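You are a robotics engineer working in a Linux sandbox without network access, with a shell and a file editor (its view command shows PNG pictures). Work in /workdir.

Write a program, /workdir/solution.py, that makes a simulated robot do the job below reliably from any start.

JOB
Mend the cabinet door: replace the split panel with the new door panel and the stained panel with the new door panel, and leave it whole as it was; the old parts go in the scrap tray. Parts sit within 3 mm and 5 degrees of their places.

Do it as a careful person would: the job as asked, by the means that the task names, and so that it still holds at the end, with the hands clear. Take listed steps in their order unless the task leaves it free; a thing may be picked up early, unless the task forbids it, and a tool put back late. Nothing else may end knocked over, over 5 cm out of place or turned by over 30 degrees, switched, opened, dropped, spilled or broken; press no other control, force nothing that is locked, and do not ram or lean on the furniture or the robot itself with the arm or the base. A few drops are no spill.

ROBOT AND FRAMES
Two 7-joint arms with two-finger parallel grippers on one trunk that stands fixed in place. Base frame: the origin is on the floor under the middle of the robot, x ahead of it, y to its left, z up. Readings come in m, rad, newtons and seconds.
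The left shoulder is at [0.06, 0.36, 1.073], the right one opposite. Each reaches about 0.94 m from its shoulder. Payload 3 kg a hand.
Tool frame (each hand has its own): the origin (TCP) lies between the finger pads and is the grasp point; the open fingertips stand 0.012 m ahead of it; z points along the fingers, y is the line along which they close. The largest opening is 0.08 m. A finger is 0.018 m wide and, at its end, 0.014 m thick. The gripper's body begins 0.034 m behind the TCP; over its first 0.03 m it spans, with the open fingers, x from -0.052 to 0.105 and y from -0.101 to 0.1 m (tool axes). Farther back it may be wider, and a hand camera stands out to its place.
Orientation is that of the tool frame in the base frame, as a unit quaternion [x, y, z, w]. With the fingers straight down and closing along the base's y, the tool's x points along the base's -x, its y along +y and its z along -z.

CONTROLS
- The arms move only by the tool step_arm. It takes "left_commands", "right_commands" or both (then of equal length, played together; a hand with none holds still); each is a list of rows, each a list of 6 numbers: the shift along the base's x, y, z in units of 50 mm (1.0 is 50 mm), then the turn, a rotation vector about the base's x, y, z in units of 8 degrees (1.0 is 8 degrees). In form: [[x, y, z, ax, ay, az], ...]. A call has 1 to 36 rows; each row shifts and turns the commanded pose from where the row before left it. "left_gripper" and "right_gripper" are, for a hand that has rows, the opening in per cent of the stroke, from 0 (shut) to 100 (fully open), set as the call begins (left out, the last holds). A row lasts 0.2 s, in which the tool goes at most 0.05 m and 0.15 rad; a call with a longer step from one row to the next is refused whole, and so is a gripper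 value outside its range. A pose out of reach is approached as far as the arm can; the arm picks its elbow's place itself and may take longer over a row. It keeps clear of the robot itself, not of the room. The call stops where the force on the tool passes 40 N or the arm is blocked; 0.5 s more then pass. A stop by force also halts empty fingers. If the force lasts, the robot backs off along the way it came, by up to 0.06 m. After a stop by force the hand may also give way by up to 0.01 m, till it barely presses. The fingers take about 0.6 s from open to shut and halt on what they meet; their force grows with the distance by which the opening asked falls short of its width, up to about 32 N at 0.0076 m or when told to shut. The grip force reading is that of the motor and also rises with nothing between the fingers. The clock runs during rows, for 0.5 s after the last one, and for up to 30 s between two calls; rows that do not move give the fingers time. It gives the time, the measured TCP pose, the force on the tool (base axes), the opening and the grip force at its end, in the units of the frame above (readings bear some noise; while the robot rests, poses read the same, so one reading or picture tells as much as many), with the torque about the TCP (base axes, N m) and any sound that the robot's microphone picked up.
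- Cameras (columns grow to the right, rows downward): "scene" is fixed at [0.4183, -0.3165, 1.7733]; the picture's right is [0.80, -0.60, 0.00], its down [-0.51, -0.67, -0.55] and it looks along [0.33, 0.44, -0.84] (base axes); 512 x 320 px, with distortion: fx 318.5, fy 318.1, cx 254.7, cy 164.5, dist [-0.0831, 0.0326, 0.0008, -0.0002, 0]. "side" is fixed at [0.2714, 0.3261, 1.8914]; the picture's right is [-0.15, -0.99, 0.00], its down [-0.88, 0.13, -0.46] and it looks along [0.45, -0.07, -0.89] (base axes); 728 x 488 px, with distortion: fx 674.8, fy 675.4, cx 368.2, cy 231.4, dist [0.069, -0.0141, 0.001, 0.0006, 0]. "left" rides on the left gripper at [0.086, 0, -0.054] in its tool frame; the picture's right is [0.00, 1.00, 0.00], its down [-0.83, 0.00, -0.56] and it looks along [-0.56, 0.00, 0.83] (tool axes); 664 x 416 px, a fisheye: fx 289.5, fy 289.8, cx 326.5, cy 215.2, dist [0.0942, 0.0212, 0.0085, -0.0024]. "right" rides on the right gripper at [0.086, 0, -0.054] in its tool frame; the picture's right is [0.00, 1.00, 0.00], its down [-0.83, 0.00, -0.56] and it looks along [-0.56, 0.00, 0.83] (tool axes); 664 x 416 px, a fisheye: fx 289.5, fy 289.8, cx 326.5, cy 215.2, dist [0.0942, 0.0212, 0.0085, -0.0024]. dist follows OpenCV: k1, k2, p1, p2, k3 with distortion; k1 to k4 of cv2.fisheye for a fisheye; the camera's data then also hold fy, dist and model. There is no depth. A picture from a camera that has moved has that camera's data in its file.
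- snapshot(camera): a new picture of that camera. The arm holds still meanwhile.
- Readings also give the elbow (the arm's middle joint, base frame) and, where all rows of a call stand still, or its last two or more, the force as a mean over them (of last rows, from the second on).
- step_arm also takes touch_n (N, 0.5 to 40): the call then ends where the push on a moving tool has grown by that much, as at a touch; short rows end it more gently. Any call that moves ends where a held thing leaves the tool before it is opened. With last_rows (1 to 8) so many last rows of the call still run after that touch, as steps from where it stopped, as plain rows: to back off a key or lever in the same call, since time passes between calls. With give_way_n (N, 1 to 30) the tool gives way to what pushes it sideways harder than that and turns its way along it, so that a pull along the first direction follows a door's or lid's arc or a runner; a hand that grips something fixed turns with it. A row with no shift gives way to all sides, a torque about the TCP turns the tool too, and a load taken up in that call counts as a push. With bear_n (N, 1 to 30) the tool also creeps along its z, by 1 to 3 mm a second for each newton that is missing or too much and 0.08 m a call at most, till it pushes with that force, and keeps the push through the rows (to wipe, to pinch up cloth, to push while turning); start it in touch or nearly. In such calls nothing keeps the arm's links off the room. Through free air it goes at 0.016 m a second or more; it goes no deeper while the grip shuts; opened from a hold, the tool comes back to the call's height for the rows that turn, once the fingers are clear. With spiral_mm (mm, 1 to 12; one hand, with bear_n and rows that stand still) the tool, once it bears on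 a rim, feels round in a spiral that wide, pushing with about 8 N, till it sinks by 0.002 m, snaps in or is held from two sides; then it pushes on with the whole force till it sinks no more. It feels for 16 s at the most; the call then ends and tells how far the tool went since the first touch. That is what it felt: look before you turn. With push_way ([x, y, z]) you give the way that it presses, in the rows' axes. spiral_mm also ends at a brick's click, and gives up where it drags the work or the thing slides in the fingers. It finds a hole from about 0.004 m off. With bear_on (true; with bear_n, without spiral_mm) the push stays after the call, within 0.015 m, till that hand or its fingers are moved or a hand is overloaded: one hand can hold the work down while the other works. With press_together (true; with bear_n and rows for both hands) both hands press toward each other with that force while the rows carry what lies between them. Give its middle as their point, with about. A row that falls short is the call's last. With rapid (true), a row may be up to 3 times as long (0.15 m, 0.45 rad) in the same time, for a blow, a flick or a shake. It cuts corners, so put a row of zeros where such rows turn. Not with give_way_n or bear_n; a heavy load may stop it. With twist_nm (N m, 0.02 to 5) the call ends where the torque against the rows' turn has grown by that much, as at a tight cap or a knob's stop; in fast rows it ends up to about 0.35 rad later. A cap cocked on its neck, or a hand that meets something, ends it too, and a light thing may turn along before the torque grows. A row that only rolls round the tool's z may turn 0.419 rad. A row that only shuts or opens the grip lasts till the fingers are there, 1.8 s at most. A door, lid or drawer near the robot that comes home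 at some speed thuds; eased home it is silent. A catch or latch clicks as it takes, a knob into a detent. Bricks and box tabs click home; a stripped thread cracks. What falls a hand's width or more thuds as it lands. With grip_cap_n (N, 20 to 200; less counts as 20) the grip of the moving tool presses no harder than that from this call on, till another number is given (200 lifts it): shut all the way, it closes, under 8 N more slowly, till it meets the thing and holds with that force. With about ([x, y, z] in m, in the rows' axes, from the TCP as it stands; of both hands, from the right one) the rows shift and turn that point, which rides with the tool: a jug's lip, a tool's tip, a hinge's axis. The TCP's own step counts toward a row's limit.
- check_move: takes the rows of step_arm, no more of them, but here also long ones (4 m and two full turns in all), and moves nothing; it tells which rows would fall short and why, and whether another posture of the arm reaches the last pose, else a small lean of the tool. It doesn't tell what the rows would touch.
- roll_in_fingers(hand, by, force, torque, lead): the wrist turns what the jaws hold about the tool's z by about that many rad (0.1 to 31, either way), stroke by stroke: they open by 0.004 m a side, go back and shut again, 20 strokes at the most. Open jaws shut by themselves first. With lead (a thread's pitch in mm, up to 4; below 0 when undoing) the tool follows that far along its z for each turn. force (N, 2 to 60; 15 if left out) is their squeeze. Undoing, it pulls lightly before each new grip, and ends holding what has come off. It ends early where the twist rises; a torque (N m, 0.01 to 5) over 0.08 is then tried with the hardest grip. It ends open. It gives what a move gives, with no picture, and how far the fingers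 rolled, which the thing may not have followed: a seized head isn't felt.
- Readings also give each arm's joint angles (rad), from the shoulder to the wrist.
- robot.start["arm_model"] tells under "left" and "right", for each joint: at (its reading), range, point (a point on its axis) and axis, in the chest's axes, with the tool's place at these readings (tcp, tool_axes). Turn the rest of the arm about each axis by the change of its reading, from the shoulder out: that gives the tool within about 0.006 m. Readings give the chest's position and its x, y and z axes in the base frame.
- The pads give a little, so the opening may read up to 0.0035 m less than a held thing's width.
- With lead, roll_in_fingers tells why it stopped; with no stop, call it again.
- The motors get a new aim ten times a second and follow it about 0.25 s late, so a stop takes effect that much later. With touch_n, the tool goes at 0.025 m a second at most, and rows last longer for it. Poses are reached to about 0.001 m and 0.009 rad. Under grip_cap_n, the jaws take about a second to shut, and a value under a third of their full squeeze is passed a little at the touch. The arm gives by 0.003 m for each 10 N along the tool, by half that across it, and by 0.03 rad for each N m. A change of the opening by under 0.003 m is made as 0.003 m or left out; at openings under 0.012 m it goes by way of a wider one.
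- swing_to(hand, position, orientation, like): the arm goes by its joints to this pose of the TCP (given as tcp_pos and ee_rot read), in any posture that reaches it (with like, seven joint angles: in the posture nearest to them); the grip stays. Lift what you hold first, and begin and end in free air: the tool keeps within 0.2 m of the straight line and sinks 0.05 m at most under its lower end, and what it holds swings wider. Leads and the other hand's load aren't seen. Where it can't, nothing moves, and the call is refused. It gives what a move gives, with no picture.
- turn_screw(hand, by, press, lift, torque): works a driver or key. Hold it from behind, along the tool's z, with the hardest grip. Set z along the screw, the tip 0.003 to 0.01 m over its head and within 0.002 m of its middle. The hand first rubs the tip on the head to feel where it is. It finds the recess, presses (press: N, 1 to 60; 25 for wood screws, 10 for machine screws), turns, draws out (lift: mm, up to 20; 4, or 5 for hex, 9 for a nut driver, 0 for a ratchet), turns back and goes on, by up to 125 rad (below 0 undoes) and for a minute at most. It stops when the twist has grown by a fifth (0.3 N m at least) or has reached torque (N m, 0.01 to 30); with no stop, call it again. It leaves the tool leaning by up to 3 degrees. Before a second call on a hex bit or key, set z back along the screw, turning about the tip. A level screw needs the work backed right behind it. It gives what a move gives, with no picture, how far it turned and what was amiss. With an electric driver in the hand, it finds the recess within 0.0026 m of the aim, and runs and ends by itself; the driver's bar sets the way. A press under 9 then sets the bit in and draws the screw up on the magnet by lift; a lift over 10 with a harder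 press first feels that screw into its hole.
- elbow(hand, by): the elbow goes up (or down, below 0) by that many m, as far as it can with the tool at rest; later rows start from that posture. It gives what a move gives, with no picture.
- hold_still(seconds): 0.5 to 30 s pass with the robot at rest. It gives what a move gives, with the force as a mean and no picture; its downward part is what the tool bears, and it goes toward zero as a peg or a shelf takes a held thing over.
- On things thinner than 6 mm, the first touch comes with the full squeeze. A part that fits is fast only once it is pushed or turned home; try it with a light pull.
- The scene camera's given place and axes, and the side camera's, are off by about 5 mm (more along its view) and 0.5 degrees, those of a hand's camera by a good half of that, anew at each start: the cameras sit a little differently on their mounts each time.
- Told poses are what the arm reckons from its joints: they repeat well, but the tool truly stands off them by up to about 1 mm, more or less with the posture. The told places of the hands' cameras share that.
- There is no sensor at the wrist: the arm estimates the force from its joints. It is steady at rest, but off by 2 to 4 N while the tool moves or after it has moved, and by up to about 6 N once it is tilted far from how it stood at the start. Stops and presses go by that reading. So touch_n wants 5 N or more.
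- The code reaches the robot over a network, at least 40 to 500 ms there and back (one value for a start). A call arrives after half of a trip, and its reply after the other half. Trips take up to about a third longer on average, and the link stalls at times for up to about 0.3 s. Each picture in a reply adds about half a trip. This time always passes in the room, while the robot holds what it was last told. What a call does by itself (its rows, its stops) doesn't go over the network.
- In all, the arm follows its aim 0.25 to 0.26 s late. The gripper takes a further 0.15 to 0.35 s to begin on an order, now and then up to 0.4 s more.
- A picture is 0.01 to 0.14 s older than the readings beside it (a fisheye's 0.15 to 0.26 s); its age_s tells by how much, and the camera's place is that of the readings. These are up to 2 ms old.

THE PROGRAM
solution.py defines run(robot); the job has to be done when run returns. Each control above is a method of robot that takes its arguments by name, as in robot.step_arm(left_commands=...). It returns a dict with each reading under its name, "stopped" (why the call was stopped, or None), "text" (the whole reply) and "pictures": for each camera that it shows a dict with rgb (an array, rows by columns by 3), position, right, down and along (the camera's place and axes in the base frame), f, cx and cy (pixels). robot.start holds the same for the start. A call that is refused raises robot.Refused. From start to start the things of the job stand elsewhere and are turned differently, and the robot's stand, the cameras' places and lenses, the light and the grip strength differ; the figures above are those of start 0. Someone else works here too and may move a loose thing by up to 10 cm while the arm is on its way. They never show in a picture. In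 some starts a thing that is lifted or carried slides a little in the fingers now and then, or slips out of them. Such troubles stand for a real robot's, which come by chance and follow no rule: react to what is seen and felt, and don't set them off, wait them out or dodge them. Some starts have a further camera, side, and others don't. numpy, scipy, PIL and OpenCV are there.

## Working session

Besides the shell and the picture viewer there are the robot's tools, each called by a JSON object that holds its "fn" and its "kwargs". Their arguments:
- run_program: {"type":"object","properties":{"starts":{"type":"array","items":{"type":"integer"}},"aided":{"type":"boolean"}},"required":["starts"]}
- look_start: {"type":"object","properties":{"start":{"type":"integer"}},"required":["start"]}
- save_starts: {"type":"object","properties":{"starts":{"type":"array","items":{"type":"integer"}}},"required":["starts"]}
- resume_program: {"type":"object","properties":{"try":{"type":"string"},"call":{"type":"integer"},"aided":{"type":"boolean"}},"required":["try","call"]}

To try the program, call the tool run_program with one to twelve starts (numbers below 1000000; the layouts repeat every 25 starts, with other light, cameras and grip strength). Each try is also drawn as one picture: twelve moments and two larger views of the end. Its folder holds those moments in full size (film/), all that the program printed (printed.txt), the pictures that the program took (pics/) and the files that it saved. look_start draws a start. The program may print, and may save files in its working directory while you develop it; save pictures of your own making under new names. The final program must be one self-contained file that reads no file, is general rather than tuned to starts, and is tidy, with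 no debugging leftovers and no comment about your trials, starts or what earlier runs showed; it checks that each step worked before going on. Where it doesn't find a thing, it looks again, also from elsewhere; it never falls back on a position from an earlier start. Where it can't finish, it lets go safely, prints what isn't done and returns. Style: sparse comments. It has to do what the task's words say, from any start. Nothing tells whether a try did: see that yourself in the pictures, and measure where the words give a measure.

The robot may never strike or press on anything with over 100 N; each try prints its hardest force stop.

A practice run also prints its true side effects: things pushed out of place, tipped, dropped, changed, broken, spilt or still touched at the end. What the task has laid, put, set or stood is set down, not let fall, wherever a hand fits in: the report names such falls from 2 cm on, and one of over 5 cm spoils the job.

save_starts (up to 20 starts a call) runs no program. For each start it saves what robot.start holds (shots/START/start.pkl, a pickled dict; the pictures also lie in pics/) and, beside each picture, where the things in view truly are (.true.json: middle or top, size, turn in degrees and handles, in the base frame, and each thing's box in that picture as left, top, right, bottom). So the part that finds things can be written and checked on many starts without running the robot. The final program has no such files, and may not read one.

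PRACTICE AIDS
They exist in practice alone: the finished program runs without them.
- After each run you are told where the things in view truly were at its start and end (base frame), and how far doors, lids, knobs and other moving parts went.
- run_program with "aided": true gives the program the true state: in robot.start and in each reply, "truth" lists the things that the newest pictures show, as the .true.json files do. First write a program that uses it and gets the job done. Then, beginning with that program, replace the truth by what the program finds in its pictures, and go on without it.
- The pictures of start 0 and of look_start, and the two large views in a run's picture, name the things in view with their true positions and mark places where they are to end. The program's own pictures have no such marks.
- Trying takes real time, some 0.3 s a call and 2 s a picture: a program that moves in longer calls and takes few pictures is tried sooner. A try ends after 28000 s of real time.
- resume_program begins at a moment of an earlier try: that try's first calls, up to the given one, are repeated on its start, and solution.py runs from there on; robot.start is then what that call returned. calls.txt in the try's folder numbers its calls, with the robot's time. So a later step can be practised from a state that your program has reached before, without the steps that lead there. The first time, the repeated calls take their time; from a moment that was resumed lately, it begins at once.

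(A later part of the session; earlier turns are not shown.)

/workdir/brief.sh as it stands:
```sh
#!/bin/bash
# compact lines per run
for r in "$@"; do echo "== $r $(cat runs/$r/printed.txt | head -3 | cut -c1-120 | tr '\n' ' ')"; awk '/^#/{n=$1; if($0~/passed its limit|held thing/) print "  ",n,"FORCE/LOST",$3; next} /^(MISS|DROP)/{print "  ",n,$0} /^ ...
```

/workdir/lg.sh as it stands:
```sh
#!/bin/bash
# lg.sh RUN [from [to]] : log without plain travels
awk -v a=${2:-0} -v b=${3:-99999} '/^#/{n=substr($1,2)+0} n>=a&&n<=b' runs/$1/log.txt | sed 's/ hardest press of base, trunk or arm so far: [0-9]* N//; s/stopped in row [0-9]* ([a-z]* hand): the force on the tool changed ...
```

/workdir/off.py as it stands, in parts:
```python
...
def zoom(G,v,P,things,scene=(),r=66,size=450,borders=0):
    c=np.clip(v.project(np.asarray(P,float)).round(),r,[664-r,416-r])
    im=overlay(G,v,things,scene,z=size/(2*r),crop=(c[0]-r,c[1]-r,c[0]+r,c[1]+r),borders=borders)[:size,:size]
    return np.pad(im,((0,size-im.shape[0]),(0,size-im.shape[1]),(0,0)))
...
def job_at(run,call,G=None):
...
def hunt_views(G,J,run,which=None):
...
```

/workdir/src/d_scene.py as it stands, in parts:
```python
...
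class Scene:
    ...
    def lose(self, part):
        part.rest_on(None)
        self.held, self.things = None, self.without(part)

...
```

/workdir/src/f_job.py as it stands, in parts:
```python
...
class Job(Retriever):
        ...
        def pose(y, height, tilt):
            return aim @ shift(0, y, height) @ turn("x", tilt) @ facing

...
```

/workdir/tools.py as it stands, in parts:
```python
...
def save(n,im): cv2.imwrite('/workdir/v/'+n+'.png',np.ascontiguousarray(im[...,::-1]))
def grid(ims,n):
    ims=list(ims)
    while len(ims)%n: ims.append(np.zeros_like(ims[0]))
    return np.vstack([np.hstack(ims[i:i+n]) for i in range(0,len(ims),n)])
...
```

{"fn": "run_program", "kwargs": {"starts": [105,106,107,108,109,110,111,112,113,114,115,116]}}

```text
start 105: the program ran to its end; ended at 489 s after 224 calls; force stops 0; side effects: none; picture: runs/068_start105/film.png
truly, at the start (base frame, m): door rail middle [0.71, 0.29, 0.911], turned -90.0 degrees; door panel middle [0.639, 0.554, 0.802], turned -78.0 degrees; door panel middle [0.698, 0.566, 0.802], turned -78.0 degrees; door panel middle [0.71, 0.189, 0.841], turned -90.0 degrees; walnut peg middle [0.7, 0.449, 0.911], turned -90.0 degrees; walnut peg middle [0.7, 0.131, 0.911], turned -90.0 degrees; split panel middle [0.71, 0.391, 0.841], turned -90.0 degrees; stained panel middle [0.71, 0.29, 0.841], turned -90.0 degrees; scrap tray inside top [0.789, -0.047, 0.746], turned -75.0 degrees
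truly, at the end (base frame, m): door rail middle [0.71, 0.29, 0.911], turned -90.0 degrees; door panel middle [0.71, 0.391, 0.841], turned -90.0 degrees; door panel middle [0.71, 0.29, 0.841], turned -90.0 degrees; door panel middle [0.71, 0.189, 0.841], turned -90.0 degrees; walnut peg middle [0.7, 0.449, 0.911], turned -90.0 degrees; walnut peg middle [0.7, 0.131, 0.911], turned -90.0 degrees; split panel middle [0.814, -0.041, 0.752], turned 101.0 degrees; stained panel middle [0.801, 0.016, 0.758], turned -77.0 degrees; scrap tray inside top [0.789, -0.047, 0.746], turned -75.0 degrees; panelled door frame middle [0.71, 0.29, 0.842], turned -90.0 degrees; panel stand middle [0.669, 0.56, 0.764], turned -78.0 degrees

start 106: the program ran to its end; ended at 490 s after 221 calls; force stops 0; side effects: none; picture: runs/068_start106/film.png
truly, at the start (base frame, m): door rail middle [0.71, 0.29, 0.911], turned -90.0 degrees; door panel middle [0.646, 0.574, 0.802], turned -61.0 degrees; door panel middle [0.698, 0.603, 0.802], turned -61.0 degrees; door panel middle [0.71, 0.189, 0.841], turned -90.0 degrees; walnut peg middle [0.7, 0.449, 0.911], turned -90.0 degrees; walnut peg middle [0.7, 0.131, 0.911], turned -90.0 degrees; split panel middle [0.71, 0.391, 0.841], turned -90.0 degrees; stained panel middle [0.71, 0.29, 0.841], turned -90.0 degrees; scrap tray inside top [0.692, -0.076, 0.746], turned -73.0 degrees; scrap tray middle [0.692, -0.076, 0.757], turned -73.0 degrees; panelled door frame middle [0.71, 0.29, 0.842], turned -90.0 degrees
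truly, at the end (base frame, m): door rail middle [0.71, 0.289, 0.911], turned -90.0 degrees; door panel middle [0.709, 0.391, 0.841], turned -90.0 degrees; door panel middle [0.71, 0.29, 0.841], turned -90.0 degrees; door panel middle [0.71, 0.188, 0.841], turned -90.0 degrees; walnut peg middle [0.7, 0.448, 0.911], turned -90.0 degrees; walnut peg middle [0.7, 0.13, 0.911], turned -90.0 degrees; split panel middle [0.699, -0.023, 0.752], turned 105.0 degrees; stained panel middle [0.728, -0.094, 0.754], turned -74.0 degrees; scrap tray inside top [0.692, -0.076, 0.746], turned -73.0 degrees; panelled door frame middle [0.71, 0.289, 0.842], turned -90.0 degrees; panel stand middle [0.672, 0.588, 0.764], turned -61.0 degrees

start 107: the program ran to its end; ended at 540 s after 220 calls; force stops 0; side effects: none; picture: runs/068_start107/film.png
truly, at the start (base frame, m): door rail middle [0.71, 0.29, 0.911], turned -90.0 degrees; door panel middle [0.648, 0.61, 0.802], turned -71.0 degrees; door panel middle [0.705, 0.629, 0.802], turned -71.0 degrees; door panel middle [0.71, 0.189, 0.841], turned -90.0 degrees; walnut peg middle [0.7, 0.449, 0.911], turned -90.0 degrees; walnut peg middle [0.7, 0.131, 0.911], turned -90.0 degrees; split panel middle [0.71, 0.391, 0.841], turned -90.0 degrees; stained panel middle [0.71, 0.29, 0.841], turned -90.0 degrees; scrap tray inside top [0.723, -0.094, 0.746], turned -103.0 degrees
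truly, at the end (base frame, m): door rail middle [0.71, 0.289, 0.911], turned -90.0 degrees; door panel middle [0.71, 0.39, 0.841], turned -90.0 degrees; door panel middle [0.709, 0.29, 0.841], turned -90.0 degrees; door panel middle [0.709, 0.187, 0.841], turned -90.0 degrees; walnut peg middle [0.7, 0.448, 0.911], turned -90.0 degrees; walnut peg middle [0.7, 0.13, 0.911], turned -90.0 degrees; split panel middle [0.753, -0.053, 0.752], turned 76.0 degrees; stained panel middle [0.744, -0.128, 0.754], turned -104.0 degrees; scrap tray inside top [0.723, -0.094, 0.746], turned -103.0 degrees; panelled door frame middle [0.71, 0.289, 0.842], turned -90.0 degrees; panel stand middle [0.676, 0.619, 0.764], turned -71.0 degrees

start 108: the program ran to its end; ended at 507 s after 223 calls; force stops 0; side effects: none; picture: runs/068_start108/film.png
truly, at the start (base frame, m): door rail middle [0.71, 0.24, 0.911], turned -90.0 degrees; door panel middle [0.792, 0.558, 0.802], turned -111.0 degrees; door panel middle [0.848, 0.536, 0.802], turned -111.0 degrees; door panel middle [0.71, 0.139, 0.841], turned -90.0 degrees; walnut peg middle [0.7, 0.399, 0.911], turned -90.0 degrees; walnut peg middle [0.7, 0.081, 0.911], turned -90.0 degrees; split panel middle [0.71, 0.341, 0.841], turned -90.0 degrees; stained panel middle [0.71, 0.24, 0.841], turned -90.0 degrees; scrap tray inside top [0.732, -0.105, 0.746], turned -77.0 degrees; panelled door frame middle [0.71, 0.24, 0.842], turned -90.0 degrees
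truly, at the end (base frame, m): door rail middle [0.709, 0.239, 0.911], turned -90.0 degrees; door panel middle [0.709, 0.34, 0.841], turned -90.0 degrees; door panel middle [0.71, 0.239, 0.841], turned -90.0 degrees; door panel middle [0.71, 0.138, 0.841], turned -90.0 degrees; walnut peg middle [0.7, 0.398, 0.911], turned -90.0 degrees; walnut peg middle [0.7, 0.08, 0.911], turned -90.0 degrees; split panel middle [0.751, -0.101, 0.752], turned 99.0 degrees; stained panel middle [0.747, -0.043, 0.758], turned -79.0 degrees; scrap tray inside top [0.732, -0.105, 0.746], turned -77.0 degrees; panelled door frame middle [0.71, 0.239, 0.842], turned -90.0 degrees

start 109: the program ran to its end; ended at 506 s after 235 calls; force stops 0; side effects: none; picture: runs/068_start109/film.png
truly, at the start (base frame, m): door rail middle [0.71, 0.24, 0.911], turned -90.0 degrees; door panel middle [0.622, 0.544, 0.802], turned -60.0 degrees; door panel middle [0.674, 0.573, 0.802], turned -60.0 degrees; door panel middle [0.71, 0.139, 0.841], turned -90.0 degrees; walnut peg middle [0.7, 0.399, 0.911], turned -90.0 degrees; walnut peg middle [0.7, 0.081, 0.911], turned -90.0 degrees; split panel middle [0.71, 0.341, 0.841], turned -90.0 degrees; stained panel middle [0.71, 0.24, 0.841], turned -90.0 degrees; scrap tray inside top [0.792, -0.088, 0.746], turned -82.0 degrees; panel stand middle [0.648, 0.558, 0.764], turned -60.0 degrees; panelled door frame middle [0.71, 0.24, 0.842], turned -90.0 degrees
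truly, at the end (base frame, m): door rail middle [0.71, 0.239, 0.911], turned -90.0 degrees; door panel middle [0.71, 0.34, 0.841], turned -90.0 degrees; door panel middle [0.71, 0.24, 0.841], turned -90.0 degrees; door panel middle [0.71, 0.138, 0.841], turned -90.0 degrees; walnut peg middle [0.7, 0.398, 0.911], turned -90.0 degrees; walnut peg middle [0.7, 0.08, 0.911], turned -89.0 degrees; split panel middle [0.808, -0.061, 0.752], turned 95.0 degrees; stained panel middle [0.801, -0.039, 0.764], turned -82.0 degrees; scrap tray inside top [0.792, -0.088, 0.746], turned -82.0 degrees; panelled door frame middle [0.71, 0.239, 0.842], turned -90.0 degrees; panel stand middle [0.647, 0.558, 0.764], turned -61.0 degrees

start 110: the program ran to its end; ended at 594 s after 227 calls; force stops 0; side effects: door stained on the floor; picture: runs/068_start110/film.png
truly, at the start (base frame, m): door rail middle [0.71, 0.24, 0.911], turned -90.0 degrees; door panel middle [0.705, 0.525, 0.802], turned -112.0 degrees; door panel middle [0.761, 0.502, 0.802], turned -112.0 degrees; door panel middle [0.71, 0.139, 0.841], turned -90.0 degrees; walnut peg middle [0.7, 0.399, 0.911], turned -90.0 degrees; walnut peg middle [0.7, 0.081, 0.911], turned -90.0 degrees; split panel middle [0.71, 0.341, 0.841], turned -90.0 degrees; stained panel middle [0.71, 0.24, 0.841], turned -90.0 degrees; scrap tray inside top [0.711, -0.131, 0.746], turned -93.0 degrees
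truly, at the end (base frame, m):

start 111: the program ran to its end; ended at 565 s after 220 calls; force stops 0; side effects: none; picture: runs/068_start111/film.png
truly, at the start (base frame, m): door rail middle [0.71, 0.29, 0.911], turned -90.0 degrees; door panel middle [0.697, 0.601, 0.802], turned -108.0 degrees; door panel middle [0.754, 0.582, 0.802], turned -108.0 degrees; door panel middle [0.71, 0.189, 0.841], turned -90.0 degrees; walnut peg middle [0.7, 0.449, 0.911], turned -90.0 degrees; walnut peg middle [0.7, 0.131, 0.911], turned -90.0 degrees; split panel middle [0.71, 0.391, 0.841], turned -90.0 degrees; stained panel middle [0.71, 0.29, 0.841], turned -90.0 degrees; scrap tray inside top [0.699, -0.091, 0.746], turned -113.0 degrees; scrap tray middle [0.699, -0.091, 0.757], turned -113.0 degrees; panelled door frame middle [0.71, 0.29, 0.842], turned -90.0 degrees
truly, at the end (base frame, m): door rail middle [0.709, 0.289, 0.911], turned -90.0 degrees; door panel middle [0.709, 0.39, 0.841], turned -90.0 degrees; door panel middle [0.71, 0.289, 0.841], turned -90.0 degrees; door panel middle [0.71, 0.188, 0.841], turned -90.0 degrees; walnut peg middle [0.7, 0.448, 0.911], turned -90.0 degrees; walnut peg middle [0.7, 0.13, 0.911], turned -90.0 degrees; split panel middle [0.738, -0.056, 0.752], turned 64.0 degrees; stained panel middle [0.713, -0.13, 0.754], turned -113.0 degrees; scrap tray inside top [0.699, -0.091, 0.746], turned -113.0 degrees; panelled door frame middle [0.71, 0.289, 0.842], turned -90.0 degrees; panel stand middle [0.726, 0.592, 0.764], turned -108.0 degrees

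start 112: the program ran to its end; ended at 548 s after 224 calls; force stops 0; side effects: none; picture: runs/068_start112/film.png
truly, at the start (base frame, m): door rail middle [0.71, 0.29, 0.911], turned -90.0 degrees; door panel middle [0.71, 0.595, 0.802], turned -112.0 degrees; door panel middle [0.766, 0.573, 0.802], turned -112.0 degrees; door panel middle [0.71, 0.189, 0.841], turned -90.0 degrees; walnut peg middle [0.7, 0.449, 0.911], turned -90.0 degrees; walnut peg middle [0.7, 0.131, 0.911], turned -90.0 degrees; split panel middle [0.71, 0.391, 0.841], turned -90.0 degrees; stained panel middle [0.71, 0.29, 0.841], turned -90.0 degrees; scrap tray inside top [0.739, -0.066, 0.746], turned -80.0 degrees; panelled door frame middle [0.71, 0.29, 0.842], turned -90.0 degrees
truly, at the end (base frame, m): door rail middle [0.71, 0.289, 0.911], turned -90.0 degrees; door panel middle [0.71, 0.39, 0.841], turned -90.0 degrees; door panel middle [0.71, 0.288, 0.841], turned -90.0 degrees; door panel middle [0.71, 0.188, 0.841], turned -90.0 degrees; walnut peg middle [0.7, 0.448, 0.911], turned -90.0 degrees; walnut peg middle [0.7, 0.13, 0.911], turned -89.0 degrees; split panel middle [0.749, -0.016, 0.752], turned 98.0 degrees; stained panel middle [0.772, -0.089, 0.755], turned -81.0 degrees; scrap tray inside top [0.739, -0.066, 0.746], turned -80.0 degrees; panelled door frame middle [0.71, 0.289, 0.842], turned -90.0 degrees; panel stand middle [0.738, 0.584, 0.764], turned -112.0 degrees

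start 113: the program ran to its end; ended at 509 s after 220 calls; force stops 0; side effects: none; picture: runs/068_start113/film.png
truly, at the start (base frame, m): door rail middle [0.71, 0.29, 0.911], turned -90.0 degrees; door panel middle [0.658, 0.568, 0.802], turned -88.0 degrees; door panel middle [0.718, 0.571, 0.802], turned -88.0 degrees; door panel middle [0.71, 0.189, 0.841], turned -90.0 degrees; walnut peg middle [0.7, 0.449, 0.911], turned -90.0 degrees; walnut peg middle [0.7, 0.131, 0.911], turned -90.0 degrees; split panel middle [0.71, 0.391, 0.841], turned -90.0 degrees; stained panel middle [0.71, 0.29, 0.841], turned -90.0 degrees; scrap tray inside top [0.666, -0.094, 0.746], turned -91.0 degrees; scrap tray middle [0.666, -0.094, 0.757], turned -91.0 degrees
truly, at the end (base frame, m): door rail middle [0.71, 0.289, 0.911], turned -90.0 degrees; door panel middle [0.71, 0.39, 0.841], turned -90.0 degrees; door panel middle [0.71, 0.29, 0.841], turned -90.0 degrees; door panel middle [0.71, 0.188, 0.841], turned -90.0 degrees; walnut peg middle [0.7, 0.448, 0.911], turned -90.0 degrees; walnut peg middle [0.7, 0.13, 0.911], turned -90.0 degrees; split panel middle [0.69, -0.048, 0.752], turned 86.0 degrees; stained panel middle [0.695, -0.124, 0.755], turned -92.0 degrees; scrap tray inside top [0.667, -0.094, 0.746], turned -91.0 degrees; panelled door frame middle [0.71, 0.289, 0.842], turned -90.0 degrees; panel stand middle [0.688, 0.57, 0.764], turned -88.0 degrees

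start 114: the program ran to its end; ended at 524 s after 220 calls; force stops 0; side effects: none; picture: runs/068_start114/film.png
truly, at the start (base frame, m): door rail middle [0.71, 0.29, 0.911], turned -90.0 degrees; door panel middle [0.678, 0.647, 0.802], turned -114.0 degrees; door panel middle [0.733, 0.623, 0.802], turned -114.0 degrees; door panel middle [0.71, 0.189, 0.841], turned -90.0 degrees; walnut peg middle [0.7, 0.449, 0.911], turned -90.0 degrees; walnut peg middle [0.7, 0.131, 0.911], turned -90.0 degrees; split panel middle [0.71, 0.391, 0.841], turned -90.0 degrees; stained panel middle [0.71, 0.29, 0.841], turned -90.0 degrees; scrap tray inside top [0.682, -0.075, 0.746], turned -99.0 degrees; panelled door frame middle [0.71, 0.29, 0.842], turned -90.0 degrees; scrap tray middle [0.682, -0.075, 0.757], turned -99.0 degrees
truly, at the end (base frame, m): door rail middle [0.709, 0.289, 0.911], turned -90.0 degrees; door panel middle [0.71, 0.39, 0.841], turned -90.0 degrees; door panel middle [0.71, 0.29, 0.841], turned -90.0 degrees; door panel middle [0.71, 0.189, 0.841], turned -90.0 degrees; walnut peg middle [0.7, 0.448, 0.911], turned -90.0 degrees; walnut peg middle [0.7, 0.13, 0.911], turned -90.0 degrees; split panel middle [0.71, -0.033, 0.752], turned 79.0 degrees; stained panel middle [0.705, -0.11, 0.754], turned -100.0 degrees; scrap tray inside top [0.682, -0.075, 0.746], turned -99.0 degrees; panelled door frame middle [0.71, 0.289, 0.842], turned -90.0 degrees; panel stand middle [0.705, 0.635, 0.764], turned -114.0 degrees

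start 115: the program ran to its end; ended at 484 s after 223 calls; force stops 0; side effects: none; picture: runs/068_start115/film.png
truly, at the start (base frame, m): door rail middle [0.71, 0.29, 0.911], turned -90.0 degrees; door panel middle [0.701, 0.554, 0.802], turned -80.0 degrees; door panel middle [0.76, 0.564, 0.802], turned -80.0 degrees; door panel middle [0.71, 0.189, 0.841], turned -90.0 degrees; walnut peg middle [0.7, 0.449, 0.911], turned -90.0 degrees; walnut peg middle [0.7, 0.131, 0.911], turned -90.0 degrees; split panel middle [0.71, 0.391, 0.841], turned -90.0 degrees; stained panel middle [0.71, 0.29, 0.841], turned -90.0 degrees; scrap tray inside top [0.76, -0.095, 0.746], turned -98.0 degrees; panelled door frame middle [0.71, 0.29, 0.842], turned -90.0 degrees; panel stand middle [0.731, 0.559, 0.764], turned -80.0 degrees
truly, at the end (base frame, m): door rail middle [0.709, 0.29, 0.911], turned -90.0 degrees; door panel middle [0.71, 0.392, 0.841], turned -90.0 degrees; door panel middle [0.71, 0.291, 0.841], turned -90.0 degrees; door panel middle [0.71, 0.189, 0.841], turned -90.0 degrees; walnut peg middle [0.7, 0.449, 0.911], turned -90.0 degrees; walnut peg middle [0.7, 0.131, 0.911], turned -90.0 degrees; split panel middle [0.794, -0.054, 0.752], turned 80.0 degrees; stained panel middle [0.769, -0.128, 0.754], turned -99.0 degrees; scrap tray inside top [0.76, -0.094, 0.746], turned -98.0 degrees; panelled door frame middle [0.71, 0.29, 0.842], turned -90.0 degrees; panel stand middle [0.731, 0.559, 0.764], turned -80.0 degrees

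start 116: the program ran to its end; ended at 506 s after 222 calls; force stops 0; side effects: none; picture: runs/068_start116/film.png
truly, at the start (base frame, m): door rail middle [0.71, 0.29, 0.911], turned -90.0 degrees; door panel middle [0.607, 0.59, 0.802], turned -92.0 degrees; door panel middle [0.667, 0.588, 0.802], turned -92.0 degrees; door panel middle [0.71, 0.189, 0.841], turned -90.0 degrees; walnut peg middle [0.7, 0.449, 0.911], turned -90.0 degrees; walnut peg middle [0.7, 0.131, 0.911], turned -90.0 degrees; split panel middle [0.71, 0.391, 0.841], turned -90.0 degrees; stained panel middle [0.71, 0.29, 0.841], turned -90.0 degrees; scrap tray inside top [0.725, -0.094, 0.746], turned -66.0 degrees
truly, at the end (base frame, m): door rail middle [0.71, 0.289, 0.911], turned -90.0 degrees; door panel middle [0.71, 0.39, 0.841], turned -90.0 degrees; door panel middle [0.71, 0.288, 0.841], turned -90.0 degrees; door panel middle [0.71, 0.188, 0.841], turned -90.0 degrees; walnut peg middle [0.7, 0.448, 0.911], turned -90.0 degrees; walnut peg middle [0.7, 0.13, 0.911], turned -90.0 degrees; split panel middle [0.728, -0.04, 0.752], turned 108.0 degrees; stained panel middle [0.754, -0.089, 0.759], turned -67.0 degrees; scrap tray inside top [0.725, -0.094, 0.746], turned -66.0 degrees; panelled door frame middle [0.71, 0.289, 0.842], turned -90.0 degrees; panel stand middle [0.638, 0.589, 0.764], turned -92.0 degrees
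```

```bash
cd /workdir && ./brief.sh $(ls runs | grep 068_) | grep -v "locate pale [4-9]"; ./lg.sh 068_start110 | grep -B14 -A3 "held thing" | head -40
```

```text
== 068_start105 
 pegs 0.4 0.2 F -4.4 T 0.5 F -1.3 T 0.5 | short 0.3 1.4 0.0 1.6 -0.1 | min gauge 0.74 match 0.81 set 0.73 seated 0.76
== 068_start106 
 pegs 0.2 0.0 F -5.3 T 0.5 F -2.9 T 0.6 | short 0.4 1.6 -0.0 1.2 0.4 | min gauge 0.73 match 0.8 set 0.81 seated 0.76
== 068_start107 
 pegs 0.1 0.1 T -0.5 F 0.6 F -1.4 T 0.4 | short 1.0 1.5 0.3 1.2 0.0 | min gauge 0.71 match 0.81 set 0.8 seated 0.76
== 068_start108 
 pegs 0.2 0.2 F -4.2 T 0.6 T -0.6 F 0.5 | short 0.3 0.5 -0.5 1.0 0.4 | min gauge 0.72 match 0.81 set 0.63 seated 0.76
== 068_start109 
 #172 MISS fit_rail the part caught on its way in
 pegs 0.2 0.1 T -0.2 F 0.3 F -4.2 T -0.0 | short 0.5 1.9 -0.6 1.5 26.8 0.1 | min gauge 0.62 match 0.78 set 0.79 seated 0.76
== 068_start110 
 #119 FORCE/LOST travel:638<go:822<approach:992
 #120 MISS scrap a part slipped out of the fingers
 #125 locate pale 3 0.63 [ 685.9 -154.7 762.3 -4.6 83.3 6.5]
 #139 locate pale 3 0.77 [ 747.5 -170.5 745.4 -67.6 67. 68. ]
 pegs 0.1 0.1 T -0.2 F 0.2 F -4.1 T 0.5 | short 0.5 1.2 1.9 0.2 | min gauge 0.67 match 0.75 set 0.85 seated 0.76
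== 068_start111 
 pegs 0.1 0.2 F -3.4 T 0.5 F -4.3 T 0.7 | short -0.5 0.6 -0.2 0.7 0.3 | min gauge 0.72 match 0.8 set 0.62 seated 0.76
== 068_start112 
 pegs 0.1 0.1 T -0.3 F 0.6 F -1.7 T 0.5 | short -0.0 1.3 -1.0 1.0 0.5 | min gauge 0.65 match 0.8 set 0.72 seated 0.7
== 068_start113 
 pegs 0.3 -0.1 F -4.1 T 0.4 F -4.4 T 0.5 | short 0.6 1.9 -0.1 2.3 0.0 | min gauge 0.69 match 0.81 set 0.78 seated 0.75
== 068_start114 
 pegs 0.2 0.1 T -0.3 F 0.7 T -0.6 F 0.4 | short 0.5 2.4 -0.4 2.3 0.4 | min gauge 0.73 match 0.76 set 0.55 seated 0.76
== 068_start115 
 pegs 0.3 0.2 F -4.4 T 0.6 F -4.0 T 0.5 | short 1.1 0.7 0.3 0.3 -0.5 | min gauge 0.62 match 0.78 set 0.79 seated 0.76
== 068_start116 
 pegs -0.1 0.2 F -4.6 T -0.1 F -1.0 T 0.5 | short -0.4 0.5 -0.4 0.9 -0.2 | min gauge 0.69 match 0.81 set 0.76 seated 0.76
#101 218s shove<fit_panel l [0.7104, 0.322, 0.9724] F [-2.6, 0.3, 0.2] g 0.0121
#102 224s shove<fit_panel l [0.7099, 0.3219, 0.946] F [-1.6, -0.5, 0.1] g 0.0121
#103 231s shove<fit_panel l [0.7104, 0.3216, 0.868] F [-2.9, 0.5, 7.1] g 0.0121
feed short 1.2
#104 233s grip<let_go<settle l [0.7105, 0.3216, 0.868] F [-1.1, 0.5, 2.2] g 0.034
#105 235s travel<let_go<settle l [0.7097, 0.322, 0.9249] F [-3.6, 0.0, -0.6] g 0.034
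seated 0.76 [ 0. 0. -0.4 -0.2 0. -0. ] -0.3
match red 1 1.6 0.1
grip [ 0. 0. 27.5 0. 0. 0. ] 0.012 0.034
#110 244s travel<grasp<pick l [0.7101, 0.2397, 0.9083] F [-0.3, -0.2, 1.5] g 0.0337
#111 247s grasp<pick<pick l [0.7104, 0.239, 0.8674] F [-1.2, 0.1, 1.3] g 0.0337
#112 249s grip<grasp<pick l [0.7105, 0.2391, 0.8675] F [-1.2, 0.6, 1.7] g 0.0121
#113 254s shove<pick<pick l [0.7099, 0.2397, 0.9976] F [-1.9, -0.4, -0.1] g 0.0121
gauge 0.86 [ 0.2 -0.5 1.8 0. -0. -0.2]
#119 265s travel<go<approach l [0.6007, 0.2401, 0.8822] F [-2.0, -1.3, 1.1] g 0.0 stopped in row 5 (left hand) the held thing left the tool
#120 266s back_off<go<approach l [0.6006, 0.2403, 0.9121] F [-3.5, 0.7, 0.2] g 0.0 heard thud
MISS scrap a part slipped out of the fingers
locate pale 3 0.63 [ 685.9 -154.7 762.3 -4.6 83.3 6.5]
```

```bash
cd /workdir && ls runs | awk -F_ '$1>=56{a[$1]=a[$1]" "substr($2,6)} END{for(k in a) print k,a[k]}' | sort; cat dr2.sh; cat src/z_cfg.py src/z_drop.py
```

```text
057  1 2 3 4 5 62
058  10 12 13 14 15 8
059  10 13 14 16 17 18
060  64 65 66 67 68 69 70 71 72 73 74 75
061  76 77 78 79 80 81 82 83
065  79 84 85 86 87 88 89 90 91 92
066  100 101 102 103 104 93 94 95 96 97 98 99
067  104
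068  105 106 107 108 109 110 111 112 113 114 115 116
#!/bin/bash
# dr2.sh RUN... : drop/recovery digest with call numbers, repeated lines folded
for r in "$@"; do r=$(basename $r); echo "== $r"; awk '/^#/{n=$1; if($0~/passed its limit/){split($3,a,"<"); print n,"FORCE",$3,$5,$6,$7}; next} /^(DROP|locate|MISS|lane)/&&!/^locate (t|scrap)/{print n,$0}' runs/$r/log.txt | sed 's/  */ /g; s/:[0-9]*//g; s/\.[0-9] / /g; s/\. / /g' | cut -c1-${W:-100} | awk '{k=$2 $3 $4 $5 $6; if(k==p){c++; next} if(c) print "   (+" c " alike)"; c=0; p=k; print} END{if(c) print "   (+" c " alike)"}' | head -${N:-30}; done

DROP_SEED, DROP_STOP = 3, False
DROP_WHAT = [("scrap the split panel", 0.17, 0.88)]


# ---- development only: let a part fall somewhere on its way, and end after that step
class _Done(BaseException): pass
def run(robot):
    J = Job(robot)
    rng = np.random.default_rng(int(np.asarray(robot.start['pictures']['left']['rgb'], int).sum()) % 100000 + DROP_SEED)
    what = DROP_WHAT[rng.integers(len(DROP_WHAT))]
    name, lo, hi = what
    S = dict(left=rng.uniform(lo, hi), done=False, step=None)
    call = Cell.call
    def dropping(self, control, **a):
        rows = a.get('left_commands')
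        if S['done'] or rows is None or not J.held or S['step'] != name: return call(self, control, **a)
        d = np.cumsum(np.linalg.norm(np.array(rows)[:, :3], axis=1) * 0.05)
        if d[-1] < S['left']:
            S['left'] -= d[-1]; return call(self, control, **a)
        k = int(np.searchsorted(d, S['left'])); S['done'] = True
        if k: call(self, control, left_commands=rows[:k])
        rest = (rows[k:k + 3] + [[0] * 6] * 3)[:4]
        r = call(self, control, left_commands=rest, left_gripper=(J.held_gap + 0.008) / 0.08 * 100)
        r = call(self, control, left_commands=[[0] * 6] * 4, left_gripper=0)
        note('DROP', name, r['left_tcp_pos'], r['left_finger_gap'])
        r['stopped'] = 'lost'
        return r
    Cell.call = dropping
    steps = J.steps
    def wrapped():
        out = []
        for n, f, *a in steps():
            if S['step'] is None and DROP_STOP and out and out[-1][0] == name: break
            out.append((n, f, *a))
        names = {(f.__name__, *map(id, a)): n for n, f, *a in out}
        persist = J.persist
        def p(f, *a):
            S['step'] = names.get((f.__name__, *map(id, a))); return persist(f, *a)
        J.persist = p
        return out
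    J.steps = wrapped
    J.mend()
```

View /workdir/runs/068_start110/film.png

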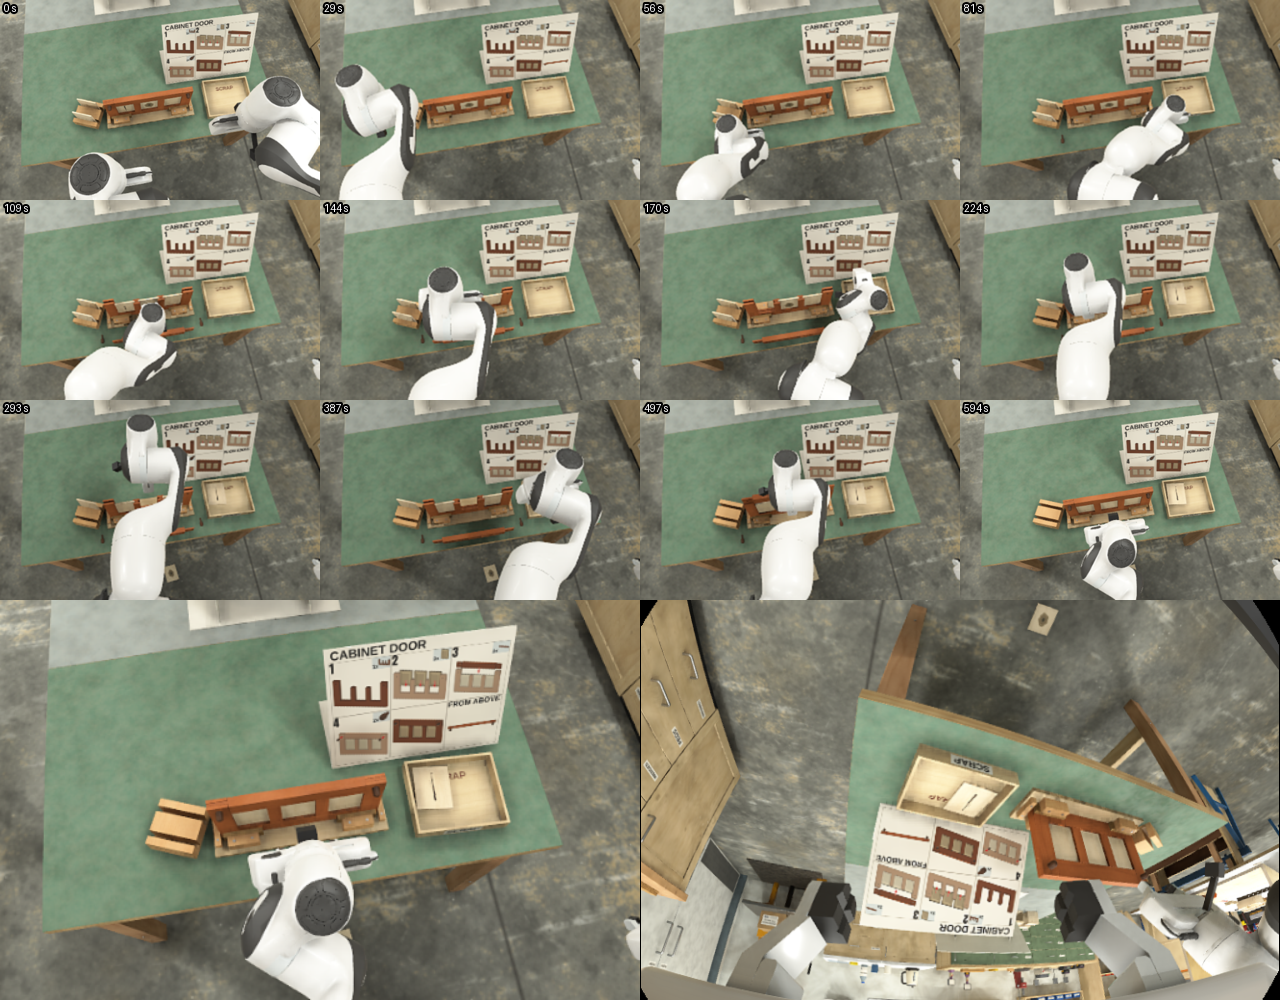

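```bash
cd /workdir && ./lg.sh 068_start110 119 150 | grep -v "^#"; sed -n 1,305p src/b_vision.py
```

```text
MISS scrap a part slipped out of the fingers
locate pale 3 0.63 [ 685.9 -154.7 762.3 -4.6 83.3 6.5]
locate pale 4 0.62 [ 727.3 -151.1 760.7 1. 94.2 -11.2]
locate pale 5 0.63 [ 728.6 -154.2 758.9 -120.7 15.9 130.4]
locate pale 6 0.63 [ 734.2 -163.6 752.7 2.1 94.9 -9.6]
locate pale 7 0.84 [732.3 -77.6 742.3 -67.2 70.6 67.3]
locate pale 3 0.77 [ 747.5 -170.5 745.4 -67.6 67. 68. ]
match tan 0.75 1.4 0.4
grip [ 0. 0. 27.5 0. 0. 0. ] 0.012 0.034


# ---------------------------------------------------------------- pictures

BENCH_RGB = np.array([105.0, 127.0, 102.0])
WOODS = ["pale", "jig", "tan", "tray"]
# Backdrops that a colour cannot be told from; "" is the floor.
ALIKE = {"red": ["red", "brown"], "brown": ["red", "brown"], "bench": WOODS + ["red", "brown", ""], "pale": WOODS + [""]}
METRIC = np.repeat([0.001, np.pi / 180], 3)


def above(value, limit, width):
    return np.clip(0.5 + (value - limit) / (2 * width), 0, 1)


def likeness(rgb, colour):
    """How much balanced pixels look like a material, from 0 to 1."""
    r, g, b = np.moveaxis(np.log(rgb + 4), -1, 0)
    rg, gb, light = r - g, g - b, rgb[..., 1] / BENCH_RGB[1]
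    if colour == "bench":
        return above(-rg, 0.06, 0.04) * above(gb, 0.07, 0.04)
    if colour == "red":
        return above(rg, 0.37, 0.06) * above(gb + 0.4 * np.minimum(light, 1), 0.53, 0.06)
    if colour == "brown":
        shade = np.maximum(0.5 - light, 0)
        return (above(rg + 0.3 * shade, 0.13, 0.06) * above(0.3 * shade - gb, -0.40, 0.06)
                * above(rg - gb + 0.9 * shade, -0.09, 0.05) * above(-light, -0.85, 0.1))
    if colour == "pale":
        return above(rg, -0.03, 0.04) * above(-rg - gb, -0.5, 0.06) * above(gb, 0.08, 0.05) * above(light, 0.5, 0.1)
    if colour == "tan":
        return above(rg + gb, 0.5, 0.06) * above(-rg, -0.39, 0.05) * above(gb - rg, 0.05, 0.05)
    if colour == "wood":
        return above(rg, -0.03, 0.04) * above(-rg, -0.39, 0.05) * above(gb, 0.08, 0.05) * above(light, 0.45, 0.1)
    if colour == "tray":
        return above(rg, -0.07, 0.04) * above(-rg, -0.24, 0.05) * above(light, 0.6, 0.15)
    return above(-light, -0.62, 0.15) * above(-np.hypot(rg, gb), -0.2, 0.06)


def balance(rgb, gain=None):
    """The gain that gives the bench its usual colour. Without a first guess, the greenest patches count as bench."""
    if gain is None:
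        smooth = cv2.GaussianBlur(rgb, (0, 0), 3)
        green = np.log(smooth + 4) @ [-1, 2, -1] - 9 * (smooth[..., 1] < 0.8 * np.median(smooth[..., 1]))
        gain = BENCH_RGB / np.median(smooth[green > np.percentile(green, 94)], axis=0)
    bench = rgb[likeness(rgb * gain, "bench") > 0.9]
    return BENCH_RGB / np.median(bench, axis=0) if len(bench) > 3000 else gain


class View:
    """A hand camera's picture, with both hands as they stood."""

    def __init__(self, picture, mount, gap, others, gain=None):
        self.picture, self.mount, self.others = picture, mount, others
        self.told = shift(*picture["position"])
        self.told[:3, :3] = Rotation.from_matrix(
            np.column_stack([picture[k] for k in ("right", "down", "along")])).as_matrix()
        self.tool = self.told @ inv(CAMERA)
        self.hands = hand_things(self.tool, gap)
        raw = cv2.GaussianBlur(np.asarray(picture["rgb"], np.float32), (0, 0), 0.7)
        self.size = np.array(raw.shape[1::-1])
        self.gain = balance(raw, gain)
        self.rgb = raw * self.gain.astype(np.float32)
        self.maps = {}

    @property
    def pose(self):
        return self.told @ self.mount.pose

    def _radius(self, angle):
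        return angle * np.polyval(np.r_[self.picture["dist"][::-1], 1], angle ** 2)

    def pixels(self, local):
        c = self.picture
        r = np.hypot(local[..., 0], local[..., 1]) + 1e-12
        scale = self._radius(np.minimum(np.arctan2(r, local[..., 2]), 1.5)) / r
        return np.stack([c["cx"] + c["f"] * scale * local[..., 0], c["cy"] + c["fy"] * scale * local[..., 1]], -1)

    def project(self, points):
        return self.pixels(carry(inv(self.pose), points))

    def rays(self, pixels):
        c = self.picture
        xy = (pixels - [c["cx"], c["cy"]]) / [c["f"], c["fy"]]
        table = np.linspace(0, 1.5, 600)
        angle = np.interp(np.linalg.norm(xy, axis=-1), self._radius(table), table)[..., None]
        return np.concatenate([unit(xy) * np.sin(angle), np.cos(angle)], -1) @ self.pose[:3, :3].T

    def covers(self, pixels, margin=0):
        c = self.picture
        return (((pixels > margin) & (pixels < self.size - 1 - margin)).all(-1)
                & (np.linalg.norm(pixels - [c["cx"], c["cy"]], axis=-1) < 1.15 * c["f"]))

    def sample(self, pixels):
        return cv2.remap(self.rgb, pixels.astype(np.float32), None, cv2.INTER_LINEAR, borderMode=cv2.BORDER_REPLICATE)

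    def map(self, colour):
        if colour not in self.maps:
            self.maps[colour] = likeness(self.rgb, colour)
        return self.maps[colour]

    def backdrop(self, things):
        """For every third pixel, the range and the colour of the known thing that it shows."""
        rows, columns = (np.arange(1, n + 2, 3) for n in self.size[::-1])
        found = cast(self.pose[:3, 3], self.rays(lattice(rows, columns)[:, ::-1]), self.hands + self.others + things)
        return [a.reshape(len(rows), -1) for a in found]

    def outline(self, thing, scene):
        """Points of a thing's visible outline, in its own axes, with their outward normals in the picture."""
        edges = np.concatenate([s.edges for s in thing.solids])
        eye = carry(inv(thing.pose), self.pose[:3, 3])
        facing = np.einsum("nkj,nj->nk", edges[:, 2:], eye - edges[:, 0]) > 0
        edges = edges[facing[:, 0] != facing[:, 1]]
        at, ahead, out = (self.project(carry(thing.pose, edges[:, 0] + d))
                          for d in (0, 1e-4 * edges[:, 1], 1e-4 * (edges[:, 2] + edges[:, 3])))
        normals = unit(ahead - at)[:, ::-1] * [1, -1]
        normals *= np.sign(np.sum(normals * (out - at), 1))[:, None]
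        keep = self.covers(at, 4)
        points, at, normals = edges[keep, 0], at[keep], normals[keep]
        things = [t for t in self.hands + self.others + scene if t is not thing] + [thing]
        rays = self.rays(np.r_[at - 1.5 * normals, at + 2 * normals, at + 0.3 * normals])
        ranges, colours = (a.reshape(3, -1) for a in cast(self.pose[:3, 3], rays, things))
        own, reach = thing.solids[0].colour, np.linalg.norm(points - eye, axis=1)
        keep = (colours[0] == own) & (colours[1:] != own).all(0) & (ranges[1:] > reach - 0.003).all(0)
        return points[keep], normals[keep]

    def borders(self, pixels, normals, colour, reach):
        """Where, along each normal, the colour ends; and whether such a place was found."""
        steps = np.arange(-reach - 2.5, reach + 2.6, 0.5)
        line = pixels[:, None] + steps[:, None] * normals[:, None]
        aside = 1.2 * normals[:, None, ::-1] * [1, -1]
        rgb = (self.sample(line - aside) + self.sample(line) + self.sample(line + aside)) / 3
        own = likeness(rgb, colour)
        slope = np.linalg.norm(rgb[:, 2:] - rgb[:, :-2], axis=-1)
        before, peak, after = slope[:, 3:-5], slope[:, 4:-4], slope[:, 5:-3]
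        change = np.maximum(own[:, 2:-8], own[:, :-10]) - np.minimum(own[:, 8:-2], own[:, 10:])
        if colour == "pale":  # On other pale wood a panel shows by being lighter.
            light = np.log(rgb.sum(-1) + 1)
            change = np.maximum(change, own[:, :-10] * np.clip(4 * (light[:, 2:-8] - light[:, 8:-2]), 0, 0.5))
        strong = np.minimum(4 + 0.1 * rgb[:, 5:-5].mean(-1), 15)
        merit = np.minimum(peak / strong, 1) * change * (peak >= before) * (peak > after) * (peak > 3)
        best = (merit * np.exp(-0.7 * (steps[5:-5] / reach) ** 2)).argmax(1)
        a, b, c, merit = (m[np.arange(len(best)), best] for m in (before, peak, after, merit))
        return steps[5:-5][best] + 0.25 * np.clip((a - c) / (a - 2 * b + c - 1e-9), -1, 1), merit > 0.15


def fit(pairs, free, scene, reaches=(8, 5, 3, 2, 2)):
    """Move the free things (and camera mounts) till the outlines match the pictures.

    pairs lists (view, thing); free gives each movable a spread (mm and degrees, own axes).
    Returns, for each pair, how many outline points matched and how many were in view.
    """
    movers = list(free)
    first = [m.pose for m in movers]
    spread = np.concatenate([free[m] * METRIC for m in movers])
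    x = np.zeros(len(spread))

    def place(x):
        for mover, pose, six in zip(movers, first, (x * spread).reshape(-1, 6)):
            mover.pose = pose @ nudge(six)

    for reach in reaches:
        marks, tally = [], []
        for view, thing in pairs:
            points, normals = view.outline(thing, scene)
            if len(points):
                at = view.project(carry(thing.pose, points))
                offsets, found = view.borders(at, normals, thing.solids[0].colour, reach)
                marks.append((view, thing, points[found], normals[found], (np.sum(at * normals, 1) + offsets)[found]))
            tally.append((np.sum(found & (abs(offsets) < 1.2)) if len(points) else 0, len(points)))
        if not marks:
            break

        def misses(x):
            place(x)
            return np.concatenate([np.sum(v.project(carry(t.pose, p)) * n, 1) - goal for v, t, p, n, goal in marks])

        miss = misses(x)
        slopes = np.column_stack([(misses(x + d) - miss) / 0.01 if s else 0 * miss
                                  for d, s in zip(0.01 * np.eye(len(x)), spread)])
        step = np.zeros(len(x))
        for scale in (reach, reach / 2, reach / 3, reach / 4):
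            weighted = slopes.T / (1 + ((miss + slopes @ step) / scale) ** 2) ** 2 / 2
            step = -np.linalg.solve(weighted @ slopes + np.eye(len(x)), weighted @ miss + x)
        x = x + step
        place(x)
    return np.array(tally)


def agreement(views, limits, pattern, poses):
    """How well the pictures bear a pattern out at each pose, from -1 to 1.

    A pattern lists (points, colour, sign): the points should, or should not, show that colour.
    limits give, for each view and colour, how far off a point may lie and still tell something.
    """
    scores = []
    normals = poses[:, :3, :3] @ np.linalg.svd(np.concatenate([points for points, _, _ in pattern]))[2][-1]
    for points, colour, sign in pattern:
        world = points @ poses[:, :3, :3].transpose(0, 2, 1) + poses[:, None, :3, 3]
        total, count = 0, 0.15 * len(points)
        for view, limit in zip(views, limits):
            local = carry(inv(view.pose), world)
            pixels = view.pixels(local)
            u, v = np.moveaxis(np.clip(pixels.round(), 0, view.size - 1).astype(int), -1, 0)
            seen = view.covers(pixels) & (np.linalg.norm(local, axis=-1) < limit[colour][v // 3, u // 3])
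            if points is not pattern[0][0]:  # Seen edge on, a thing covers its own surroundings.
                seen &= abs(np.sum(normals * unit(poses[:, :3, 3] - view.pose[:3, 3]), 1, keepdims=True)) > 0.25
            total = total + (seen * (2 * view.map(colour)[v, u] - 1)).sum(1)
            count = count + seen.sum(1)
        scores.append(sign * total / count)
    return (np.mean(scores, 0) + np.min(scores, 0)) / 2


def search(views, scene, pattern, spots, turns, spread, floor=0.0, count=3):
    """The best few distinct poses for a pattern, from spots and turns that lie about spread (mm, degrees) apart."""
    limits = []
    for ranges, colours in (view.backdrop(scene) for view in views):
        limits.append({c: minimum_filter(np.where(np.isin(colours, ALIKE.get(c, WOODS)), 0, ranges + 0.008), 3)
                       for _, c, _ in pattern})

    def rate(pattern, poses):
        sunk = np.maximum(floor - (poses[:, 2, :3] @ pattern[0][0].T).min(1) - poses[:, 2, 3], 0)
        return np.concatenate([agreement(views, limits, pattern, part)
                               for part in np.array_split(poses, len(poses) // 2000 + 1)]) - 20 * sunk

    points, colour, _ = pattern[0]
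    poses = np.tile(np.eye(4), (len(spots), 1, 1))
    poses[:, :3, 3] = spots
    scores = rate([(points[np.argsort(np.linalg.norm(points[:, :2], axis=1))[:5]], colour, 1)], poses)
    keep = np.argsort(-scores)[:np.clip(np.sum(scores > -0.6), 1, 120000 // len(turns))]
    poses = (poses[keep, None] @ np.array(turns)).reshape(-1, 4, 4)
    scores = rate(pattern, poses)

    def near(poses, pose, scale):
        off = abs(poses - pose)
        return ((off[..., :3, 3].max(-1) < scale * spread[0] / 1000)
                & (off[..., :3, :3].max((-1, -2)) < scale * np.radians(spread[5])))

    found, chance = [], np.random.default_rng(0)
    for _ in range(count + 5):
        pose = poses[scores.argmax()]
        scores[near(poses, pose, 1.5)] = -2
        for scale in np.geomspace(0.6, 0.08, 9):
            steps = np.r_[np.zeros((1, 6)), chance.normal(0, scale, (120, 6))] * spread * METRIC
            trials = np.tile(pose, (len(steps), 1, 1))
            trials[:, :3, :3] = Rotation.from_rotvec(steps[:, 3:]).as_matrix() @ pose[:3, :3]
            trials[:, :3, 3] += steps[:, :3]
            trial = rate(pattern, trials)
            pose = trials[trial.argmax()]
        found.append((trial.max(), pose))
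    distinct = []
    for score, pose in sorted(found, key=lambda f: -f[0]):
        if score > 0.3 and not any(near(other, pose, 1) for other in distinct):
            distinct.append(pose)
    return distinct[:count]


def mesh(x, y, z):
    return lattice(*[np.linspace(*span) if isinstance(span, tuple) else span for span in (x, y, z)])


def ring(x, y, z, count=9):
    along = np.linspace(-1, 1, count)
    return np.r_[lattice((-x, x), along * y, z), lattice(along * x, (-y, y), z)]


DOOR_PATTERN = [
    (np.r_[mesh(0, (-0.165, 0.165, 12), [-0.068, 0.069]), mesh(0, [-0.159, -0.05, 0.05, 0.159], (-0.04, 0.04, 4))], "red", 1),
    (mesh(0, np.add.outer([-PITCH, 0, PITCH], [-0.02, 0.02]).ravel(), (-0.025, 0.025, 3)), "red", -1),
    (np.r_[mesh(0, [-0.2, 0.2], (-0.06, 0.08, 6)), mesh(0.02, (-0.17, 0.17, 10), 0.108)], "red", -1)]
TRAY_PATTERN = [(np.r_[mesh((-0.06, 0.06, 3), (-0.075, 0.075, 3), 0.01), ring(0.082, 0.1, 0.028, 6)], "tray", 1),
                (ring(0.112, 0.13, 0.02), "bench", 1)]
STAND_PATTERN = [(mesh([-0.047, -0.012, 0.012, 0.047], (-0.047, 0.047, 5), [0.01, 0.042]), "wood", 1),
                 (np.r_[ring(0.075, 0.075, 0.01), ring(0.1, 0.1, 0.01, 5)], "bench", 1)]
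PEG_PATTERN = [(np.r_[mesh((-0.015, -0.003, 3), (-0.004, 0.004, 3), 0), mesh((0.004, 0.017, 5), 0, 0)], "brown", 1),
               (np.r_[mesh((-0.016, 0.02, 6), [-0.013, 0.013], 0), mesh((0.012, 0.02, 3), [-0.008, 0.008], 0),
                      mesh([-0.029, 0.028], (-0.005, 0.005, 3), 0)], "brown", -1)]
RAIL_PATTERN = [(mesh(0, (-0.172, 0.172, 25), 0), "red", 1),
                (np.r_[mesh([-0.04, 0.04], (-0.17, 0.17, 6), 0), mesh([-0.004, 0.004], [-0.205, -0.195, 0.195, 0.205], 0)], "red", -1)]
PANEL_PATTERN = [(mesh((-0.048, 0.048, 5), (-0.037, 0.037, 5), 0), "pale", 1), (ring(0.066, 0.054, 0, 6), "bench", 1)]


def turns(headings, axis="x", angles=(0,), spins=(0,)):
    return [turn("z", h) @ turn(axis, a) @ turn("z", s) for h, a, s in product(headings, angles, spins)]


# For each kind of thing: its pattern, the turns and the spread to search by, and its poses in the pattern's axes.
SEARCHES = [
    (TRAY, TRAY_PATTERN, turns(range(-90, 90, 10)), (15, 15, 0, 0, 0, 10), [np.eye(4)]),
    (STAND, STAND_PATTERN, turns(range(-45, 45, 10)), (15, 15, 0, 0, 0, 10), turns((0, 90))),
    (PEG, PEG_PATTERN, turns(range(0, 360, 20)), (4, 4, 0, 0, 0, 20), [np.eye(4)]),
    (RAIL, RAIL_PATTERN, turns(range(-90, 90, 5), "x", range(-30, 31, 6)), (12, 12, 12, 4, 4, 5),
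     turns([0], "y", range(0, 360, 45))),
    (PANEL, PANEL_PATTERN, turns(range(0, 180, 15)) + turns(range(0, 360, 20), "y", range(18, 91, 18), range(0, 180, 45)),
     (14, 14, 14, 15, 15, 18), [turn("y", 90)])]


MARKED = 0.03


def marking(view, panel):
    """The share of a panel's face that is darker than the wood beside it."""
    face = mesh(-0.006, (-0.028, 0.028, 57), (-0.036, 0.036, 73))
    light = view.sample(view.project(carry(panel.pose, face)).reshape(57, 73, 2)).sum(-1)
    beside = np.minimum(np.maximum.accumulate(light), np.maximum.accumulate(light[::-1])[::-1])
    return np.mean(light < 0.85 * beside)
```

```bash
cd /workdir && cat /tmp/hunts.py
```

```text
from off import *
import sys,glob,re,time,io,contextlib
for run in sorted(os.path.basename(d) for pat in sys.argv[1:] for d in glob.glob('runs/'+pat)):
    txt=open(f'runs/{run}/log.txt').read()
    m=re.search(r'#(\d+)[^\n]*\nDROP',txt)
    if not m: continue
    old=re.search(r'locate pale[^\n]*',txt[m.end():])
    n=int(m.group(1))
    with contextlib.redirect_stdout(io.StringIO()):
        G,J=job_at(run,n-3)
    p=J.held or J.panels[0]; J.lose(p)
    V=hunt_views(G,J,run)[:3]
    G['note']=lambda *a: print(run,*a,end=' ')
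    t=time.time(); J.locate(p,V); print('%.0fs'%(time.time()-t),'| was',old and re.sub(' +',' ',old.group(0)[12:]))
```

```bash
cd /workdir && cat > /tmp/tr.py <<'E'
import sys; sys.path.insert(0,'/workdir')
from off import *
import io,contextlib
ims=[]
for run,call in (('068_start110',118),('066_start100',130),('066_start96',130)):
    with contextlib.redirect_stdout(io.StringIO()): G,J=job_at(run,call)
    J.lose(J.panels[1]); V=hunt_views(G,J,run)
    for v in V[-3:]:
        c=J.tray.pose[:3,3]; ims.append(zoom(G,v,c,[J.panels[0]],J.things,r=75,size=400))
save(grid(ims,3),'v/a.png') if 0 else cv2.imwrite('v/a.png',np.vstack([np.hstack(ims[i:i+3]) for i in (0,3,6)])[...,::-1])
E
python3 /tmp/tr.py
```

```text
(no output)
```

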